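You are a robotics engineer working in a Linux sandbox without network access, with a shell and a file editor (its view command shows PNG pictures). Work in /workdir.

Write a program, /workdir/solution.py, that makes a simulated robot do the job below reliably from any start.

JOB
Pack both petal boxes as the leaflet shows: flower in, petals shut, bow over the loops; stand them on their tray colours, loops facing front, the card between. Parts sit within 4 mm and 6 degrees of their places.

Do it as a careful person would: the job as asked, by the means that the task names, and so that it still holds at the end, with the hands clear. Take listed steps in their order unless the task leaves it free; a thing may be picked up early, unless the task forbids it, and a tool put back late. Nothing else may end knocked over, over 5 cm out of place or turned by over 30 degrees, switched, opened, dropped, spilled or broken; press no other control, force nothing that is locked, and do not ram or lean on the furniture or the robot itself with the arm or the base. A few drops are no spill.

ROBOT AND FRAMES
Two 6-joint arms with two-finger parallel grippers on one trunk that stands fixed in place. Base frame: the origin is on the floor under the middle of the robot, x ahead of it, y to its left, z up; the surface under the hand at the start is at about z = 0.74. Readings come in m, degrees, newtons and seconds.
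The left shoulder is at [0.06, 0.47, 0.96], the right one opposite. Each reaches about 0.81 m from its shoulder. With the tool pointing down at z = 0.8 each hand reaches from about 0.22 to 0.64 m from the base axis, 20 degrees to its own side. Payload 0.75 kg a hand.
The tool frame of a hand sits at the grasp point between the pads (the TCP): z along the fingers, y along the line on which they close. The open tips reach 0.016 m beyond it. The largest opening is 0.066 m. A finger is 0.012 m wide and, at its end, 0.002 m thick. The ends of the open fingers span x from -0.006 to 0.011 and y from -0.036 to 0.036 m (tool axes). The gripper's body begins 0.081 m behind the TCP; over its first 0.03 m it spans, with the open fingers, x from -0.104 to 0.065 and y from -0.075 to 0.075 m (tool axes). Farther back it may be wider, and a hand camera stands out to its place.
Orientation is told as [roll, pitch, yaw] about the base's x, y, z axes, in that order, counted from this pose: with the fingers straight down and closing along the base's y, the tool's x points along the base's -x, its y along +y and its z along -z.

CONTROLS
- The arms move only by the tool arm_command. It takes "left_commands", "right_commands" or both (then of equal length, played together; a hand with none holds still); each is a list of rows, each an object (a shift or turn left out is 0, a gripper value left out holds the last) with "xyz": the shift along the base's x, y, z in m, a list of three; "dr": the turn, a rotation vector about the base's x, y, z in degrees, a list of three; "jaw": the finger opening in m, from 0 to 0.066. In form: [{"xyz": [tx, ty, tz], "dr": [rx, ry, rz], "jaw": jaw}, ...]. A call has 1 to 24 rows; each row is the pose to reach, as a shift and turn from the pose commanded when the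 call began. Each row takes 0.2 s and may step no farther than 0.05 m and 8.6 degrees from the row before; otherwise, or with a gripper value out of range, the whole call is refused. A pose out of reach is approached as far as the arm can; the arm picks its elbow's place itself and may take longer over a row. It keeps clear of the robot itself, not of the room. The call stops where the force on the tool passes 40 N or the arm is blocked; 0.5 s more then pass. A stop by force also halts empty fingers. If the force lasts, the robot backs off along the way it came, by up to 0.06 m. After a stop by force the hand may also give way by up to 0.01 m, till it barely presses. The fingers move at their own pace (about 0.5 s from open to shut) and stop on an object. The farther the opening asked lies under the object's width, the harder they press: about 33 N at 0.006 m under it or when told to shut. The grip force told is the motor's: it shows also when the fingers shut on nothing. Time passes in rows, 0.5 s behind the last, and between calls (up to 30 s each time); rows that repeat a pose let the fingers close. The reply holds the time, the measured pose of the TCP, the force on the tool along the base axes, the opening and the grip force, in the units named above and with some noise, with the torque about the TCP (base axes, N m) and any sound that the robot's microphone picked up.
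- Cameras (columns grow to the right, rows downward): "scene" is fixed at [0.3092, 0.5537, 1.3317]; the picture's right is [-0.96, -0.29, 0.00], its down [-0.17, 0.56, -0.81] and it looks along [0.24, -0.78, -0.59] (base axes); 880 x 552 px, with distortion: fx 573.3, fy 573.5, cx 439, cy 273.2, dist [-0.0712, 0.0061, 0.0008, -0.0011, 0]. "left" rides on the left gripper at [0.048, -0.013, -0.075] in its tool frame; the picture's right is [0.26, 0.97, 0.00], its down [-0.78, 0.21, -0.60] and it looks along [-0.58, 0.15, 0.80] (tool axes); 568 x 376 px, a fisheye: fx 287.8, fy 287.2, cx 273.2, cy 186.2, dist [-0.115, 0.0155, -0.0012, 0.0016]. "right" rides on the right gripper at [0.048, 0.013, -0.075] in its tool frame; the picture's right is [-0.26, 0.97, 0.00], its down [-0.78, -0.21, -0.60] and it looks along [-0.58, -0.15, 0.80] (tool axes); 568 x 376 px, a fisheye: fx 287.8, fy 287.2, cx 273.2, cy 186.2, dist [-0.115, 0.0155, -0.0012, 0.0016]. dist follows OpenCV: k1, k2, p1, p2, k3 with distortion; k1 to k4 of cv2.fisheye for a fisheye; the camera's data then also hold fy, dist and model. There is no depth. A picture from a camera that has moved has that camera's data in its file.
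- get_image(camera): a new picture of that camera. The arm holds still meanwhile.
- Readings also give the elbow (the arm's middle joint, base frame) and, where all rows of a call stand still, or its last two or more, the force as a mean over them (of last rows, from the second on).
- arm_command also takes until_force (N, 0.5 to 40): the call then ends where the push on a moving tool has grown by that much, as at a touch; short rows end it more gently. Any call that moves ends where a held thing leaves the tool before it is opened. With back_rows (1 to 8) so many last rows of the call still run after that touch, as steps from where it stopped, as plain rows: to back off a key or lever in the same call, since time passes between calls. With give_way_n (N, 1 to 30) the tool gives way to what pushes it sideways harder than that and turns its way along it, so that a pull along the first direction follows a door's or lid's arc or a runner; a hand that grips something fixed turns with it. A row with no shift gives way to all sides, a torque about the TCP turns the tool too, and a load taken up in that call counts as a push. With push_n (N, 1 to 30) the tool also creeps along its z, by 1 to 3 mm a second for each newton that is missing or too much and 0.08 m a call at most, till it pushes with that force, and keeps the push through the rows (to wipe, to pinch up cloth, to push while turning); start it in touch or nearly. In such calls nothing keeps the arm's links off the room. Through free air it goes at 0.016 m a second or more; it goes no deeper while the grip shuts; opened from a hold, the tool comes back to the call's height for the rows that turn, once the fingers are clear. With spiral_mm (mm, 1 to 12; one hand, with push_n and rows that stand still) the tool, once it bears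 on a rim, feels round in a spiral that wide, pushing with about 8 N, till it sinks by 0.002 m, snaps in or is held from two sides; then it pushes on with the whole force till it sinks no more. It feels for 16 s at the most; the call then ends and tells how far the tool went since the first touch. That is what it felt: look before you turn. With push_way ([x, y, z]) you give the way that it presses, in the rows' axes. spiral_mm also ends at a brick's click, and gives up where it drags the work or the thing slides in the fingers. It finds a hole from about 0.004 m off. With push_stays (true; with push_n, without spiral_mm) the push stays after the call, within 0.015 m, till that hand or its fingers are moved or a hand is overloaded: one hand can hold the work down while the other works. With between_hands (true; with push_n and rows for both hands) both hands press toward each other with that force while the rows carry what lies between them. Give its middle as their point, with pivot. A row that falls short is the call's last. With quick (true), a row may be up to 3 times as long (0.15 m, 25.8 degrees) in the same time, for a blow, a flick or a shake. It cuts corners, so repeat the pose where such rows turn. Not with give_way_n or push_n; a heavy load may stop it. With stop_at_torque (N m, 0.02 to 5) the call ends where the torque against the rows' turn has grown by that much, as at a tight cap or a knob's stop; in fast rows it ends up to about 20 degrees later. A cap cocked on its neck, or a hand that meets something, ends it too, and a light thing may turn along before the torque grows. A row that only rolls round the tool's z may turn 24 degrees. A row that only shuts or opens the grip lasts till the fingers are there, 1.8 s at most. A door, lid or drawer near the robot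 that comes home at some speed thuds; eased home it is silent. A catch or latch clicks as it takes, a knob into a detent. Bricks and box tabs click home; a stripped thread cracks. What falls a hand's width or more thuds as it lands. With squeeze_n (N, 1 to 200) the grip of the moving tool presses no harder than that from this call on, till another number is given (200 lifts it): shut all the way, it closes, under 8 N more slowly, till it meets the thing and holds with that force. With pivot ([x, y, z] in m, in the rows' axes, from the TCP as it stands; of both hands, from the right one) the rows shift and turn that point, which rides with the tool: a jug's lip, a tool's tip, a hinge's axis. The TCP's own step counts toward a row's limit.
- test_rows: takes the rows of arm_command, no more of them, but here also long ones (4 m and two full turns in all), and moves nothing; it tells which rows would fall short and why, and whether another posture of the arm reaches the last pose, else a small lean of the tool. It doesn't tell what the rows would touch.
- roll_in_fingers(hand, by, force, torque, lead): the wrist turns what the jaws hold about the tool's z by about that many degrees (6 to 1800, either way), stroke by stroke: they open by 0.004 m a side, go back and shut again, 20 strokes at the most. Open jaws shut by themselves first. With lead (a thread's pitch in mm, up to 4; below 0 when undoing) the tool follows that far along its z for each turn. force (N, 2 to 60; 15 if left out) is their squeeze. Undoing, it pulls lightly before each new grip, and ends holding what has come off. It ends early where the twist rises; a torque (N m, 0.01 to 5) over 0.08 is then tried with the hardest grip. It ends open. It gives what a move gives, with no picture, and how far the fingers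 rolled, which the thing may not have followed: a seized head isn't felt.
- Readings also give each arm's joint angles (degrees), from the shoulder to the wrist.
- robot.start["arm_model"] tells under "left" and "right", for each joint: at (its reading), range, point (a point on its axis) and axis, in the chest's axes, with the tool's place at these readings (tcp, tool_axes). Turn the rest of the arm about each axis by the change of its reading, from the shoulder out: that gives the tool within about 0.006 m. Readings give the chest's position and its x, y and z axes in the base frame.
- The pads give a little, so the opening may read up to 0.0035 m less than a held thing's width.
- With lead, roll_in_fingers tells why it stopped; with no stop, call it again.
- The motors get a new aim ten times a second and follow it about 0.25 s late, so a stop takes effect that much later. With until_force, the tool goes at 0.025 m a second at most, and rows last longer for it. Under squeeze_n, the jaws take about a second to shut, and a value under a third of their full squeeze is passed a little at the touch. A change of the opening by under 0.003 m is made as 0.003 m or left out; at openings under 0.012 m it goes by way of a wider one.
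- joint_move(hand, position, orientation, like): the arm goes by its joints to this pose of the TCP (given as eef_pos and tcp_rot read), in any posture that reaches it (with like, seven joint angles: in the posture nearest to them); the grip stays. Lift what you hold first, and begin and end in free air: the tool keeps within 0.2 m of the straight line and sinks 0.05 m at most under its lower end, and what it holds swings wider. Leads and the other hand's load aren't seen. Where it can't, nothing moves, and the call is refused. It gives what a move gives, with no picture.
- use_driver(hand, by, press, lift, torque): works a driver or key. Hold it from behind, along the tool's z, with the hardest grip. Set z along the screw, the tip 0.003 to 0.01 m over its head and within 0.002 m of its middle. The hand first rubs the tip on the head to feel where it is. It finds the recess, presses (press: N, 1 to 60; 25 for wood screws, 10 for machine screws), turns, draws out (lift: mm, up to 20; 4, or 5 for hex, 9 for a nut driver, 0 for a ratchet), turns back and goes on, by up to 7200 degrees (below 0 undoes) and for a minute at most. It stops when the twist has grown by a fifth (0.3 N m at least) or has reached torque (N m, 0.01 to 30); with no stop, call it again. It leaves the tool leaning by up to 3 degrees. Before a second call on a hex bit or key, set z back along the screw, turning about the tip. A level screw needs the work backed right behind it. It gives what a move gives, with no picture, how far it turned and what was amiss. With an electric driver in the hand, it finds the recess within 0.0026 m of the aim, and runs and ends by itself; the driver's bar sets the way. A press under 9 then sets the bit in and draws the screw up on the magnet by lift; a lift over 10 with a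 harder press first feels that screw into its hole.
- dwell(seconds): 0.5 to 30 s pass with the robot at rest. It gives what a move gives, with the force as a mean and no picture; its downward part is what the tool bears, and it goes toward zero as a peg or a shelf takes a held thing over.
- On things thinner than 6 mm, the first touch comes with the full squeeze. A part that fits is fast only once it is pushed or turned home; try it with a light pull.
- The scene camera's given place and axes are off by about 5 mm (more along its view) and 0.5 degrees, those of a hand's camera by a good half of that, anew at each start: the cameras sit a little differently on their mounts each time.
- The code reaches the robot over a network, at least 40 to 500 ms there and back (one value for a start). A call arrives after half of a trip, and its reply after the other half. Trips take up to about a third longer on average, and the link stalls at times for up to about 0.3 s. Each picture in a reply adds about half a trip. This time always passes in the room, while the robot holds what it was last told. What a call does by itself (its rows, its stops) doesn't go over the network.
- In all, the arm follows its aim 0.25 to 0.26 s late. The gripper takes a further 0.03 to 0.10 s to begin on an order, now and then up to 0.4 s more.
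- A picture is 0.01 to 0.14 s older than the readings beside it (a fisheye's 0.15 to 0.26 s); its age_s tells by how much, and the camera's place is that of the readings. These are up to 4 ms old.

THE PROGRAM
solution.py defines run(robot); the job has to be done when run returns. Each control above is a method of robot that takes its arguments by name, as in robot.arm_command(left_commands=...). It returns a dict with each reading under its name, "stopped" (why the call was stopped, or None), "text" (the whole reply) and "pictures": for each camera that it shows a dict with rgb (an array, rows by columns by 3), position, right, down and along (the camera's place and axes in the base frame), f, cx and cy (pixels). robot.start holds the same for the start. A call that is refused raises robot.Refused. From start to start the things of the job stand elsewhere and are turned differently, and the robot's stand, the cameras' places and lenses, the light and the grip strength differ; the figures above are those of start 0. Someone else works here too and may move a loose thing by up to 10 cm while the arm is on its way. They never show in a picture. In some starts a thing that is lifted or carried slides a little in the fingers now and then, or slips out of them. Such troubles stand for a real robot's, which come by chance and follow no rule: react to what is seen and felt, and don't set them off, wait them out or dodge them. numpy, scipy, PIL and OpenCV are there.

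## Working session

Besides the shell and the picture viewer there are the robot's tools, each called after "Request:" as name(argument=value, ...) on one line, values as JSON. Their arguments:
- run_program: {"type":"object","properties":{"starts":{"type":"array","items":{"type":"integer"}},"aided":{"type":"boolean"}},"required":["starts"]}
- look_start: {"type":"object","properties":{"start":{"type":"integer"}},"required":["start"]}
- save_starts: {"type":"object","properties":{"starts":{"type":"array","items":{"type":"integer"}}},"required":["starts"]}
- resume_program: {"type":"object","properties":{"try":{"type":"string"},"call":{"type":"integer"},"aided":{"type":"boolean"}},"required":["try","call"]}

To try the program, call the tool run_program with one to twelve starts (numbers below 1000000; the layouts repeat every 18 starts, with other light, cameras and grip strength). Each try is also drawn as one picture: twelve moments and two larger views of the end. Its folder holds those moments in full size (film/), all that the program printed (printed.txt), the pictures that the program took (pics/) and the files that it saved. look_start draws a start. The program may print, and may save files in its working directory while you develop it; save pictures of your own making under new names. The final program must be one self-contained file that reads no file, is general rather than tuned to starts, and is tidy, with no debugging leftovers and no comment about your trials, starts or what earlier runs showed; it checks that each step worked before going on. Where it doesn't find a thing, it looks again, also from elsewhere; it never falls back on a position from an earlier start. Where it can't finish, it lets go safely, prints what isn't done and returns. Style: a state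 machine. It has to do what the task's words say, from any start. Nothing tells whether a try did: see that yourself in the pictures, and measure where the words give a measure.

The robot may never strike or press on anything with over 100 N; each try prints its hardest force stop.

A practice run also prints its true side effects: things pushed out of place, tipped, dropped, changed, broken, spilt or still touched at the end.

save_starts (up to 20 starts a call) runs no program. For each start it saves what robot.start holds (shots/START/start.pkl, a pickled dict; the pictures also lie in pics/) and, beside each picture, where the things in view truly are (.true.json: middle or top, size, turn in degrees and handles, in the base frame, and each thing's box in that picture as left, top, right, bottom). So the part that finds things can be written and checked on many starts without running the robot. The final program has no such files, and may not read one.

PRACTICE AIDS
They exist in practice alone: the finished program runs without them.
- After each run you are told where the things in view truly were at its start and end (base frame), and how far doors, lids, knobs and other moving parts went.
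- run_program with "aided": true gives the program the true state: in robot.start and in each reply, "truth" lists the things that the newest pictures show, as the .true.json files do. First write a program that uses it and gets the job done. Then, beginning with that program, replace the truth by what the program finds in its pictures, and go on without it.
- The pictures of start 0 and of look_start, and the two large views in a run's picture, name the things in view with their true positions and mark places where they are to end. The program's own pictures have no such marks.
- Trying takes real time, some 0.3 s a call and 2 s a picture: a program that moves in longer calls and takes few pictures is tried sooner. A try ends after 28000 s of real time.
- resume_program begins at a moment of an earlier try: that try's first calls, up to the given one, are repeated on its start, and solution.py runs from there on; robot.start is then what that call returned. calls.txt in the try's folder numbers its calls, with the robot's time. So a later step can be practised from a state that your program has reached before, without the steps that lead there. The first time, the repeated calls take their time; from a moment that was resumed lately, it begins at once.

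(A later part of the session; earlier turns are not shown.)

View /workdir/tmp/s.png

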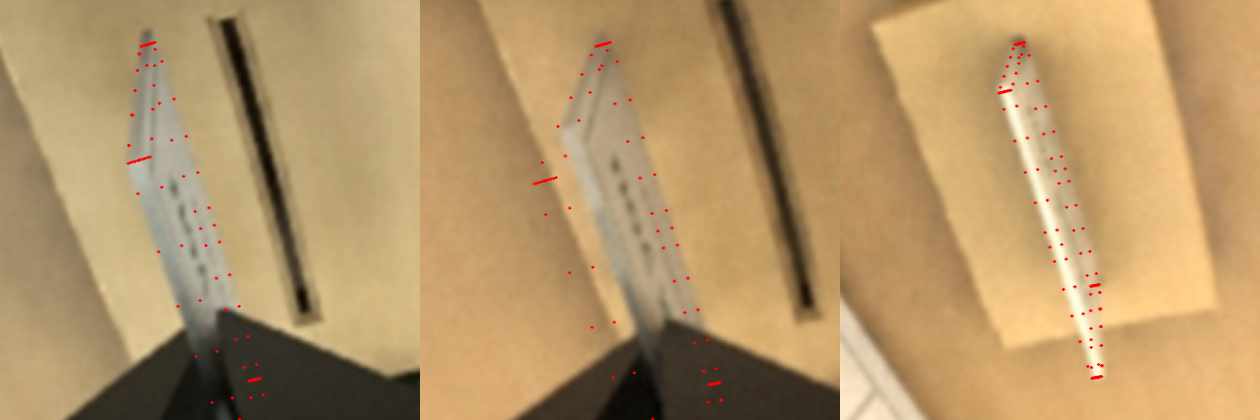

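```bash
cd /workdir; wc -l src/*.py; cat src/a_core.py src/b_vision.py
```

```text
  296 src/a_core.py
  689 src/b_vision.py
  337 src/c_moves.py
  560 src/d_job.py
   87 src/e_run.py
 1969 total
from collections import Counter, namedtuple
from enum import Enum

import cv2
import numpy as np
from scipy.interpolate import CubicSpline, PchipInterpolator
from scipy.spatial import cKDTree

# Lengths are in m and angles in degrees unless a name or a comment says otherwise.
TABLE = 0.74
UP = np.array([0.0, 0.0, 1.0])
SIDE = {"left": -1, "right": 1}
OTHER = {"left": "right", "right": "left"}
OPEN = 0.066


class Trouble(Exception):
    """A step did not come out as it should."""


# ---------------------------------------------------------------- geometry

def turn(vector):
    return cv2.Rodrigues(np.radians(np.asarray(vector, float)))[0]


def turn_of(R):
    sine = np.array([R[2, 1] - R[1, 2], R[0, 2] - R[2, 0], R[1, 0] - R[0, 1]]) / 2
    size, cosine = np.linalg.norm(sine), (np.trace(R) - 1) / 2
    if size < 1e-7:
        return np.degrees(cv2.Rodrigues(R)[0].ravel())
    return sine / size * np.degrees(np.arctan2(size, cosine))


def Rz(angle):
    c, s = np.cos(np.radians(angle)), np.sin(np.radians(angle))
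    return np.array([[c, -s, 0], [s, c, 0], [0, 0, 1]])


def Ry(angle):
    c, s = np.cos(np.radians(angle)), np.sin(np.radians(angle))
    return np.array([[c, 0, s], [0, 1, 0], [-s, 0, c]])


def wrap(angle, period=360):
    return (angle + period / 2) % period - period / 2


def heading(vector):
    return np.degrees(np.arctan2(vector[1], vector[0]))


def squared(M):
    u, _, v = np.linalg.svd(M)
    return u @ v


DOWN = np.diag([-1.0, 1.0, -1.0])


def from_rpy(rpy):
    return Rz(rpy[2]) @ Ry(rpy[1]) @ turn([rpy[0], 0, 0]) @ DOWN


def to_rpy(R):
    M = R @ DOWN
    return np.degrees([np.arctan2(M[2, 1], M[2, 2]), -np.arcsin(np.clip(M[2, 0], -1, 1)),
                       np.arctan2(M[1, 0], M[0, 0])])


def pointing(toward, tilt, roll=0.0):
    """Tool axes with the fingers leaning by tilt toward a heading; at roll 0 the camera is underneath."""
    return Rz(toward) @ Ry(-tilt) @ Rz(roll) @ DOWN


# ---------------------------------------------------------------- the arms

UPPER_ARM, ELBOW_BEND, FOREARM, HAND = 0.3059, 11.31, 0.3, 0.2
JOINT_LOW = np.array([-170, -100, 22, -170, -102, -172])
JOINT_HIGH = np.array([170, 68, 172, 170, 122, 172])
TIP = np.array([0.0037, 0.0, 0.016])    # middle of the fingers' ends, tool frame


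def shoulder(hand):
    return np.array([0.06, -0.47 * SIDE[hand], 0.96])


def links(hand, q):
    """Elbow, wrist and the tool's axes."""
    s = SIDE[hand]
    base = Rz(s * q[0])
    fore = base @ Ry(q[1] + q[2])
    elbow = shoulder(hand) + UPPER_ARM * (base @ Ry(q[1] + ELBOW_BEND))[:, 2]
    return elbow, elbow + FOREARM * fore[:, 2], fore @ Rz(s * q[3]) @ Ry(q[4]) @ Rz(s * q[5])


def forward(hand, q):
    _, wrist, R = links(hand, q)
    return wrist + HAND * R[:, 2], R


def postures(hand, p, R):
    """The joint angles, for both ways of the wrist, that put the tool at this pose."""
    s = SIDE[hand]
    w = p - HAND * R[:, 2] - shoulder(hand)
    d = np.linalg.norm(w)
    if not 0.05 < d < UPPER_ARM + FOREARM:
        return []
    bend = np.degrees(np.arccos((d * d - UPPER_ARM ** 2 - FOREARM ** 2) / (2 * UPPER_ARM * FOREARM)))
    lean = np.degrees(np.arccos(w[2] / d) - np.arccos((d * d + UPPER_ARM ** 2 - FOREARM ** 2) / (2 * UPPER_ARM * d)))
    M = (Rz(heading(w)) @ Ry(lean + bend)).T @ R
    a, b, c = heading(M[:, 2]), np.degrees(np.arccos(np.clip(M[2, 2], -1, 1))), heading([-M[2, 0], M[2, 1]])
    arm = [s * heading(w), lean - ELBOW_BEND, bend + ELBOW_BEND]
    return [np.array(arm + [s * a, b, s * c]), np.array(arm + [wrap(s * a + 180), -b, wrap(s * c + 180)])]


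def nearest_posture(hand, p, R, near):
    found = [near + wrap(q - near) for q in postures(hand, p, R)]
    return min(found, key=lambda q: np.abs(q - near).sum()) if found else None


def within_limits(q):
    return q is not None and bool(np.all(q > JOINT_LOW) and np.all(q < JOINT_HIGH))


def between(start, end, step, angle_step):
    """Poses along a straight line, without the first."""
    spin = turn_of(end[1] @ start[1].T)
    n = max(1, int(np.ceil(max(np.linalg.norm(end[0] - start[0]) / step, np.linalg.norm(spin) / angle_step))))
    return [(start[0] + (end[0] - start[0]) * i / n, turn(spin * i / n) @ start[1]) for i in range(1, n + 1)]


class Arm:
    """One arm, with a model of its joints' sag and friction that learns from every free move."""

    def __init__(self, hand, reading):
        self.hand = hand
        self.offset = np.zeros(6)          # true joint angles less the readings
        self.learnt = np.zeros((2, 6))     # extra lag of each joint, going down and going up
        self.read(reading)
        self.command = self.read_pose

    def read(self, reading):
        hand = self.hand
        self.read_pose = np.array(reading[hand + "_eef_pos"]), from_rpy(reading[hand + "_tcp_rot"])
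        told = np.delete(reading[hand + "_joint angles"], 2)
        q = nearest_posture(hand, *self.read_pose, told)
        self.q = q if q is not None and np.abs(q - told).max() < 0.5 else told
        self.width = reading[hand + "_gripper_width"]
        self.force = np.array(reading[hand + "_wrist_force"])

    @property
    def pose(self):
        return forward(self.hand, self.q + self.offset)

    def lag(self, q, way):
        """How far each joint stays from its command while it moves in this way (-1 to 1)."""
        s = SIDE[self.hand]
        elbow, wrist, R = links(self.hand, q)
        out, fore = Rz(s * q[0])[:, 0], (wrist - elbow) / FOREARM
        at_elbow = out @ (0.39 * fore + 0.09 * R[:, 2])
        at_shoulder = at_elbow + 2 * out @ (elbow - shoulder(self.hand))
        weight = np.cross(R[:, 2], -UP)
        pitch_axis = R @ Rz(-s * q[5])[:, 1]
        sag = np.array([0, 1.48 * at_shoulder, 1.27 * at_elbow, 0.65 * s * fore @ weight, 0.3 * pitch_axis @ weight, 0])
        friction = np.array([0.16, 0.17 + 0.87 * abs(at_shoulder), 0.48, 0.17, 0.2, 0.18])
        idle = np.array([0, -0.18, 0, 0, 0, 0]) * (1 - way * way)
        return sag + idle - friction * way + self.learnt[0] * (1 - way) / 2 + self.learnt[1] * (1 + way) / 2

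    def joint_path(self, poses, q=None):
        """True joint angles along the poses, or None where the arm cannot follow them."""
        q = self.q + self.offset if q is None else q
        path = []
        for p, R in poses:
            nxt = nearest_posture(self.hand, p, R, q)
            if not within_limits(nxt) or np.abs(nxt - q).max() > 35:
                return None
            path.append(nxt)
            q = nxt
        return path

    def commands(self, path):
        """The poses to command so that the joints run along the path, and the way in which each ends."""
        last, way, out = self.q, np.zeros(6), []
        for true in path:
            q = true - self.offset
            if np.abs(q - last).max() > 1e-6:
                way = np.tanh((q - last) / 0.04)
            out.append(forward(self.hand, q - self.lag(q, way)))
            last = q
        return out, way

    def learn(self, goal, way):
        miss = self.q + self.offset - goal
        if np.abs(miss).max() < 2.5:
            for side, moved in enumerate((way < -0.7, way > 0.7)):
                self.learnt[side] += 0.35 * np.clip(miss, -0.6, 0.6) * moved


class Arms:
    """Moves both arms by true poses."""

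    def __init__(self, robot):
        self.robot = robot
        self.arm = {hand: Arm(hand, robot.start) for hand in SIDE}

    def __getitem__(self, hand):
        return self.arm[hand]

    def take(self, reply):
        for arm in self.arm.values():
            arm.read(reply)
        return reply

    def send(self, rows, **options):
        """Command rows of (position, axes, jaw) for each hand; gives the reason for a stop, or None."""
        count = max(len(r) for r in rows.values())
        for first in range(0, count, 24):
            call, ends = {}, {}
            for hand, poses in rows.items():
                piece = (poses + poses[-1:] * count)[first:min(first + 24, count)]
                p0, R0 = self[hand].command
                call[hand + "_commands"] = [
                    {"xyz": (p - p0).tolist(), "dr": turn_of(R @ R0.T).tolist(), **({} if jaw is None else {"jaw": float(jaw)})}
                    for p, R, jaw in piece]
                ends[hand] = piece[-1][:2]
            reply = self.take(self.robot.arm_command(**call, **options))
            stop = reply["stopped"] or next((key for key in reply if "out of reach" in key), None)
            for hand in rows:
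                self[hand].command = self[hand].read_pose if stop else ends[hand]
            if stop:
                return stop
        return None

    def play(self, plans, free=True, **options):
        """Run rows of (true joint angles, jaw) for each hand; gives the reason for a stop, or None."""
        rows, ways = {}, {}
        for hand, plan in plans.items():
            poses, ways[hand] = self[hand].commands([q for q, _ in plan])
            rows[hand], last = [], self[hand].command
            for pose, (_, jaw) in zip(poses, plan):
                rows[hand] += [(*piece, jaw) for piece in between(last, pose, 0.048, 8.3)]
                last = pose
        stop = self.send(rows, **options)
        if free and not stop:
            for hand, plan in plans.items():
                self[hand].learn(plan[-1][0], ways[hand])
        return stop

    def nudge(self, joint, steps):
        """Shift the command of one joint by these steps for each hand, so that the other joints stay as they are."""
        rows = {}
        for hand, angles in steps.items():
            q = nearest_posture(hand, *self[hand].command, self[hand].q)
            rows[hand] = [(*forward(hand, q + angle * np.eye(6)[joint]), None) for angle in angles]
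        return self.send(rows)

    def plan(self, hand, waypoints, step=0.03, angle_step=7.5):
        """Rows along straight lines through waypoints (position, axes) or (position, axes, jaw)."""
        poses, jaws, last = [], [], self[hand].pose
        for point in waypoints:
            line = between(last, point[:2], step, angle_step)
            poses += line
            jaws += [point[2] if len(point) > 2 else None] * len(line)
            last = point[:2]
        path = self[hand].joint_path(poses)
        if path is None:
            raise Trouble(f"the {hand} arm cannot follow a path")
        return list(zip(path, jaws))

    def settle(self, goals, within=0.0008, tries=3):
        """Correct small misses of the poses {hand: (position, axes)}."""
        for _ in range(tries):
            off = {hand: goal for hand, goal in goals.items() if np.linalg.norm(self[hand].pose[0] - goal[0]) > within}
            if not off:
                return
            self.play({hand: self.plan(hand, [goal]) * 2 for hand, goal in off.items()})

    def jaws(self, hands, width, rows=1, **options):
        self.take(self.robot.arm_command(**{hand + "_commands": [{"jaw": float(width)}] * rows for hand in hands}, **options))

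    def jaw(self, hand, width, rows=1, **options):
        self.jaws([hand], width, rows, **options)
        return self[hand].width

    def jump(self, hand, q):
        """Go by the joints to these true angles."""
        arm = self[hand]
        told = q - arm.offset
        p, R = forward(hand, told)
        reply = self.take(self.robot.joint_move(hand=hand, position=p.tolist(), orientation=to_rpy(R).tolist(),
                                                like=np.insert(told, 2, 0.0).tolist()))
        arm.command = arm.read_pose if reply["stopped"] else (p, R)
        return reply["stopped"]


# ---------------------------------------------------------------- pictures

# Colours as (log red/green, log blue/green), counted from those of the table's wood.
HUES = {"wood": (0, 0), "green": (-0.36, 0.17), "pink": (0.01, 0.39), "green felt": (-0.65, 0), "pink felt": (0.5, 0.57),
        "peony": (0, 0.77), "rose": (-0.12, -0.3), "bow": (-1.0, -0.28), "grey": (-0.18, 0.3)}
FRINGE = {"bow": ("green felt",)}       # what a colour turns into where it blurs with the wood
IN_FRONT = {"box": ("bow", "rose", "peony"), "tray": ("green", "pink", "grey")}      # colours that may hide a kind of thing
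HUE_INDEX = {name: i for i, name in enumerate(HUES)}
HAND_CAMERA = {
    "left": (np.array([0.0481, -0.0127, -0.0748]),
             squared([[0.2561, -0.7755, -0.5771], [0.9667, 0.2056, 0.1527], [0, -0.5969, 0.8023]])),
    "right": (np.array([0.0481, 0.0127, -0.0748]),
              squared([[-0.2561, -0.7755, -0.5771], [0.9667, -0.2056, -0.1527], [0, -0.5969, 0.8023]]))}


def sample(image, uv):
    uv = np.clip(uv, -100, 5000).astype(np.float32)
    return cv2.remap(image, uv[..., 0], uv[..., 1], cv2.INTER_LINEAR, borderMode=cv2.BORDER_CONSTANT, borderValue=0)


def solid(mask, size=3):
    """A mask without its specks and thin fringes."""
    return cv2.morphologyEx(mask.astype(np.uint8), cv2.MORPH_OPEN, np.ones((size, size), np.uint8)) > 0


class Lens:
    def __init__(self, picture):
        self.fisheye = picture["model"] == "fisheye"
        self.f = np.array([picture["f"], picture["fy"]])
        self.centre = np.array([picture["cx"], picture["cy"]])
        self.dist = picture["dist"]
        height, width = picture["rgb"].shape[:2]
        self.grid = self.rays(np.stack(np.meshgrid(np.arange(width), np.arange(height)), -1)).astype(np.float32)

    def _spread(self, t):
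        d, t2 = self.dist, t * t
        return 1 + t2 * (d[0] + t2 * (d[1] + t2 * (d[2] + t2 * d[3])))

    def _warp(self, x, y):
        d, r2 = self.dist, x * x + y * y
        k = 1 + r2 * (d[0] + r2 * (d[1] + r2 * d[4]))
        return np.stack([x * k + 2 * d[2] * x * y + d[3] * (r2 + 2 * x * x),
                         y * k + d[2] * (r2 + 2 * y * y) + 2 * d[3] * x * y], -1)

    def project(self, points, pose):
        X = (points - pose[0]) @ pose[1]
        if self.fisheye:
            r = np.hypot(X[..., 0], X[..., 1]) + 1e-12
            t = np.arctan2(r, X[..., 2])
            return X[..., :2] * (t * self._spread(t) / r)[..., None] * self.f + self.centre
        flat = np.clip(X[..., :2] / np.maximum(X[..., 2:], 1e-3), -1.5, 1.5)
        return self._warp(flat[..., 0], flat[..., 1]) * self.f + self.centre

    def rays(self, uv):
        seen = (np.asarray(uv, float) - self.centre) / self.f
        if self.fisheye:
            t = bent = np.linalg.norm(seen, axis=-1, keepdims=True) + 1e-12
            for _ in range(12):
                t = bent / self._spread(t)
            return np.concatenate([seen / bent * np.sin(t), np.cos(t)], -1)
        flat = seen
        for _ in range(8):
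            flat = flat + seen - self._warp(flat[..., 0], flat[..., 1])
        rays = np.concatenate([flat, np.ones_like(flat[..., :1])], -1)
        return rays / np.linalg.norm(rays, axis=-1, keepdims=True)


def on_level(pose, rays, z=TABLE):
< truncated lines 372-696 >
...ks:
            return None
        i = peaks[0]
        off, lever = ((view.refine(uv[i], n[i]) - uv[i]) * n[i]).sum(1), (motion[i] * n[i]).sum(1)
        weight = np.maximum(rises[i], 0) ** 2 * lever
        box[6 + k] = angles[i] + (weight @ off) / (weight @ lever) + CARDBOARD
    return box


# ---------------------------------------------------------------- finding things in a picture

def on_work_area(p):
    return 0.19 < p[0] < 0.72 and abs(p[1]) < 0.56


def blobs(view, pose, colour, z):
    """Patches of a colour, largest first, as (place at the height z, area in pixels)."""
    _, _, stats, middles = cv2.connectedComponentsWithStats(solid(view.mask(colour), 2).astype(np.uint8))
    found = [(on_level(pose, view.lens.rays(middle), z), area) for middle, area in zip(middles[1:], stats[1:, 4]) if area > 12]
    return sorted((blob for blob in found if on_work_area(blob[0])), key=lambda blob: -blob[1])[:8]


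def overlay(view, pose, quads, worth):
    """How well a silhouette fits the picture at its best shift (0 to 1), and that shift in pixels."""
    image = view.draw(quads, pose)
    x, y, width, height = cv2.boundingRect(image)
    if width * height == 0:
        return 0, np.zeros(2)
    rim, reach = 2 + max(width, height) // 25, 3 + max(width, height) // 3
    inside = np.pad(image[y:y + height, x:x + width] > 0, rim).astype(np.float32)
    around = cv2.dilate(inside, np.ones((2 * rim + 1,) * 2, np.uint8)) - inside
    margin = rim + reach
    window = np.pad(worth, margin)[y:y + height + 2 * margin, x:x + width + 2 * margin]
    _, best, _, at = cv2.minMaxLoc(cv2.matchTemplate(window, inside / inside.sum() - around / around.sum(), cv2.TM_CCORR))
    return best / 2, np.array(at) - reach


def search_tray(view, pose, values):
    ends = [[p for p, area in blobs(view, pose, colour + " felt", TABLE + 0.01)
             if 0.2 < area / max(1, np.count_nonzero(view.draw(rectangle(0.03, 0.03, 0, 1)[None, :4] + p, pose))) < 1.3]
            for colour in POCKET_AT]
    return [np.r_[(a + b)[:2] / 2, values[2], heading(b - a), values[4:]]
            for a in ends[0] for b in ends[1] if abs(np.linalg.norm(b - a) - 0.18) < 0.025]


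def search(view, pose, name, values):
    """Values at which a thing that lies like this, but elsewhere, would fit the picture; the best first."""
    kind = kind_of(name)
    if kind == "tray":
        return search_tray(view, pose, values)
    (colour, shape), = looks_of(name, np.r_[0, 0, values[2], 0, values[4:]], pose[0]).items()
    level = shape[0][..., 2].mean()
    covered = view.dark | view.mask(*IN_FRONT.get(kind, ("green", "pink")))
    worth = np.where(view.mask(colour), 1, np.where(covered, 0, -1)).astype(np.float32)
    found = []
    for p, area in blobs(view, pose, colour, level):
        p = p * [1, 1, 0]
        size = [np.count_nonzero(view.draw(placed(shape, p, Rz(a))[0], pose)) for a in (0, 60, 120)]
        if not 0.12 * min(size) < area < 1.6 * max(size):
            continue
        for yaws in [[values[3]]] if kind == "flower" else [range(0, 90, 6), range(90, 180, 6)]:
            at = p
            for _ in range(2):
                score, shift, yaw = max(((*overlay(view, pose, placed(shape, at, Rz(a))[0], worth), a) for a in yaws),
                                        key=lambda trial: trial[0])
                at = on_level(pose, view.lens.rays(view.lens.project(at + UP * level, pose) + shift), level) * [1, 1, 0]
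                yaws = [yaw] if kind == "flower" else range(yaw - 8, yaw + 9, 2)
            if score > 0.42 and on_work_area(at):
                found.append((score, np.r_[at[:2], values[2], values[3] + wrap(yaw - values[3], 180), values[4:]]))
    return [values for _, values in sorted(found, key=lambda item: -item[0])]


# ---------------------------------------------------------------- what is known of the arms and the things

Fit = namedtuple("Fit", "x P fitting in_sight surprise")


class World:
    """A Kalman filter over the cameras' and joints' errors and the things' places, fed with outlines."""

    WOBBLE = [0.0005] * 3 + [0.12] * 3     # what a hand's pose differs by from picture to picture
    BEND = [0.2, 0.25, 0.25, 0.4, 0.4, 0.4]      # what its joints' errors differ by from posture to posture

    def __init__(self):
        self.at, self.x, self.P, self.view = {}, np.zeros(0), np.zeros((0, 0)), None
        self.put("scene", np.zeros(6), [0.005] * 3 + [0.5] * 3)
        for hand in SIDE:
            self.put(hand, np.zeros(6), [0.8, 0.7, 0.7, 1.8, 1.8, 1.8])
            self.put(hand + " mount", np.zeros(6), [0.003] * 3 + [0.3] * 3)
            self.new_posture(hand)

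    def __getitem__(self, name):
        return self.x[self.at[name]].copy()

    def put(self, name, value, spread):
        if name not in self.at:
            self.at[name] = np.arange(len(value)) + len(self.x)
            self.x, self.P = np.pad(self.x, (0, len(value))), np.pad(self.P, (0, len(value)))
        i = self.at[name]
        self.x[i] = value
        self.P[i], self.P[:, i] = 0, 0
        self.P[i, i] = np.square(spread)

    def loosen(self, name, spread):
        i = self.at[name][:len(spread)]
        self.P[i, i] += np.square(spread)

    def spread(self, name):
        return np.sqrt(np.diag(self.P)[self.at[name]])

    def new_posture(self, hand):
        self.put(hand + " bend", np.zeros(6), self.BEND)

    def offset(self, hand, x=None):
        x = self.x if x is None else x
        return x[self.at[hand]] + x[self.at[hand + " bend"]]

    def camera(self, view, x=None):
        if view is not self.view:
            self.put("wobble", np.zeros(6), self.WOBBLE)
            self.view = view
        x = self.x if x is None else x
        if view.camera == "scene":
            error = x[self.at["scene"]]
            return view.told[0] + error[:3], turn(error[3:]) @ view.told[1]
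        p, R = forward(view.camera, view.q + self.offset(view.camera, x))
        wobble = x[self.at["wobble"]]
        p, R = p + wobble[:3], turn(wobble[3:]) @ R
        at, axes = mounted(view.camera, x[self.at[view.camera + " mount"]])
        return p + R @ at, R @ axes

    def fit(self, view, name, start, reaches):
        """Fit a thing to a view, beginning at the values start.

        Gives the state and covariance that follow, the share of the outline that fits, the share of it that
        is in sight, and the surprise (a chi-square) at the change.
        """
        self.camera(view)
        hand = view.camera
        lens = np.concatenate([self.at[key] for key in ([hand] if hand == "scene" else
                                                        ["wobble", hand, hand + " bend", hand + " mount"])])
        own = self.at[name]
        index = np.concatenate([lens, own])
        scale = np.sqrt(np.diag(self.P))[index]
        prior = np.linalg.inv(self.P[np.ix_(index, index)] / np.outer(scale, scale) + 1e-9 * np.eye(len(index)))
        kind = kind_of(name)
        hidden = (view.dark & ~view.grooves() if kind == "tray" else view.dark) | solid(view.mask(*IN_FRONT.get(kind, ())), 4)
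        lowest = TABLE + TRAY_TOP + 0.002 if kind == "box" and start[6:].mean() < 40 else 0
        x = self.x.copy()
        x[own] = start
        for reach in reaches:
            pose = self.camera(view, x)
            shapes = looks_of(name, x[own], pose[0])
            pairs = {colour: view.match(shape, pose, view.mask(colour, *FRINGE.get(colour, ())), reach, hidden, lowest)
                     for colour, shape in shapes.items() if colour != "slot" or sees_slot(x[own], pose[0])}
            edges, normals = (np.vstack([pair[k] for pair in pairs.values()]) for k in (1, 2))

            def misses(shapes, pose):
                points = np.vstack([shapes[colour][1][pair[0]] for colour, pair in pairs.items()])
                return ((view.lens.project(points, pose) - edges) * normals).sum(1)
            r, J = misses(shapes, pose), np.zeros((len(edges), len(index)))
            for column, i in enumerate(index):
                nudged = x.copy()
                nudged[i] += 1e-3 * scale[column]
                J[:, column] = ((misses(shapes, self.camera(view, nudged)) if column < len(lens) else
                                 misses(looks_of(name, nudged[own], pose[0]), pose)) - r) / 1e-3
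            now, step, soft = (x - self.x)[index] / scale, np.zeros(len(index)), max(0.6, reach / 6)
            for _ in range(5):
                w = 1 / (9 * (soft ** 2 + (r + J @ step) ** 2))
                information = (J.T * w) @ J + prior
                step = -np.linalg.solve(information, (J.T * w) @ r + prior @ now)
            x[index] += step * scale
        change = (x - self.x)[index] / scale
        gain = (self.P[:, index] / scale) @ prior
        P = self.P - gain @ (np.linalg.inv(prior) - np.linalg.inv(information)) @ gain.T
        pixel = np.linalg.norm(pose[0] - x[own][:3] - UP * 0.03) / view.lens.f[0]
        close = np.abs(r) < (max(2.5, 0.0015 / pixel) if kind in ("flower", "bow", "card") else max(1.5, 0.0007 / pixel))
        return Fit(self.x + gain @ change, (P + P.T) / 2, close.sum() / max(sum(pair[3] for pair in pairs.values()), 12),
                   max(pair[3] / max(pair[4], 1) for pair in pairs.values()), float(change @ prior @ change))


BOWS = ("first bow", "second bow")
THINGS = ("green box", "pink box", "tray", *BOWS, "rose", "peony", "card")


def lying(name, fallen=False):
    """The values of a thing as it is laid out, and how far they may differ where only a search has placed it.

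    A thing that has fallen may lie on or against another.
    """
    kind = kind_of(name)
    more = {"box": [FLAT] * 4, "card": [0.012]}.get(kind, [])
    height, lean, petals = (0.012, 0.2 if kind == "flower" else 8, 6) if fallen else (0.0003, 0.2, 1.5)
    return (np.r_[0, 0, TABLE + 0.008 * (kind == "card"), 0, 0, 0, more],
            np.r_[0.03, 0.03, height, 0.1 if kind == "flower" else 10, lean, lean, [petals if kind == "box" else 0.0003] * len(more)])


class Eyes:
    """Takes pictures and keeps the world's picture of the things and the arms up to date."""

    def __init__(self, robot, arms):
        self.robot, self.arms, self.world = robot, arms, World()
        self.lenses, self.wood = {}, {}
        self.sightings = dict.fromkeys(THINGS, 0)       # 0: the thing's place is not known
        self.loose = set(THINGS)                        # the things that have not been put in their places
        self.fallen = set()
        self.uncalibrated = set(SIDE)
        for name in THINGS:
            self.world.put(name, *lying(name))

    def view(self, camera, picture=None):
        picture = picture or self.robot.get_image(camera=camera)["pictures"][camera]
        if camera not in self.lenses:
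            self.lenses[camera] = Lens(picture)
        view = View(camera, picture, self.lenses[camera], self.arms.arm.get(camera), self.wood.get(camera))
        self.wood[camera] = view.wood
        if camera in self.uncalibrated and view.width > OPEN - 0.002:
            self.calibrate(view)
        return view

    def calibrate(self, view):
        mount, support = find_mount(view)
        if support >= 35:
            self.world.put(view.camera + " mount", mount, [0.0005] * 3 + [0.15] * 3)
            self.uncalibrated.discard(view.camera)

    def lose(self, name):
        """Have a thing sought anew."""
        self.sightings[name] = 0
        if name not in self.loose:
            self.loose.add(name)
            self.fallen.add(name)

    def new_posture(self, hand):
        self.world.new_posture(hand)
        self.arms[hand].offset = self.world.offset(hand)

    def accept(self, name, fit):
        self.world.x, self.world.P = fit.x, fit.P
        self.sightings[name] += 1
        for hand in SIDE:
            self.arms[hand].offset = self.world.offset(hand)
        return True

    def follow(self, view, name, fitting=0.6):
        """Refine the place of a thing that is about where it is thought to be; gives whether it shows there."""
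        world = self.world
        world.loosen(name, [0.0004, 0.0004, 0.0001, 3 if kind_of(name) == "bow" else 0.2] + [0, 0] + [0.5] * 4 * (kind_of(name) == "box"))
        fit = world.fit(view, name, world[name], self.reaches(view, name))
        return fit.fitting > fitting and fit.in_sight > 0.25 and fit.surprise < 60 and self.accept(name, fit)

    def reaches(self, view, name):
        """How many pixels away to seek a thing's edges, round by round."""
        first = np.clip(0.011 * view.lens.f[0] / np.linalg.norm(view.told[0] - self.world[name][:3]), 10, 26)
        return [int(reach) for reach in np.geomspace(first, 3, 4 + int(first > 14))] + [3]

    def attempt(self, view, name, values, spread, reaches):
        """Fit a thing that is taken to be about here, whatever was known of it."""
        world = self.world
        world.camera(view)
        before = world.x.copy(), world.P.copy()
        world.put(name, values, spread)
        fit = world.fit(view, name, values, reaches)
        world.x, world.P = before
        return fit

    def candidates(self, view, name, values):
        """Where a search puts a thing; it does not stray far, and one bow is not taken for the other."""
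        world, known, pose = self.world, self.sightings[name], self.world.camera(view)
        twins = [world[other] for other in BOWS if name in BOWS and other != name and self.sightings[other]]

        def apart(a, b):
            a, b = a[:3] - pose[0], b[:3] - pose[0]
            return np.linalg.norm(a - b * a[2] / b[2])
        for start in search(view, pose, name, values)[:4]:
            away = apart(start, world[name]) if known else 0.04
            if (away < 0.15 and all(apart(start, twin) > min(away, 0.04) for twin in twins)
                    and (name in self.loose or abs(start[3] - values[3]) < 35)):
                yield start

    def sight(self, view, name):
        """Look for a thing, also away from its known place; gives whether it shows."""
        world, loose = self.world, name in self.loose
        if self.sightings[name] and self.follow(view, name, 0.75 if loose else 0.6):
            return True
        values, spread = lying(name, name in self.fallen)
        values[3] = world[name][3]
        if not loose:
            values, spread = world[name], np.r_[spread[:2], world.spread(name)[2], spread[3], world.spread(name)[4:]]
        fits = []
        for start in list(self.candidates(view, name, values)):
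            fit = world.fit(view, name, start, (5, 4, 3, 3)) if self.sightings[name] else None
            if fit is None or fit.surprise > 40:
                fit = self.attempt(view, name, start, spread, (5, 4, 3, 3) if loose and name not in self.fallen else self.reaches(view, name))
            fits.append(fit)
        fits = [fit for fit in fits if fit.fitting > 0.6 and fit.in_sight > 0.45]
        return bool(fits) and self.accept(name, max(fits, key=lambda fit: fit.fitting))
```

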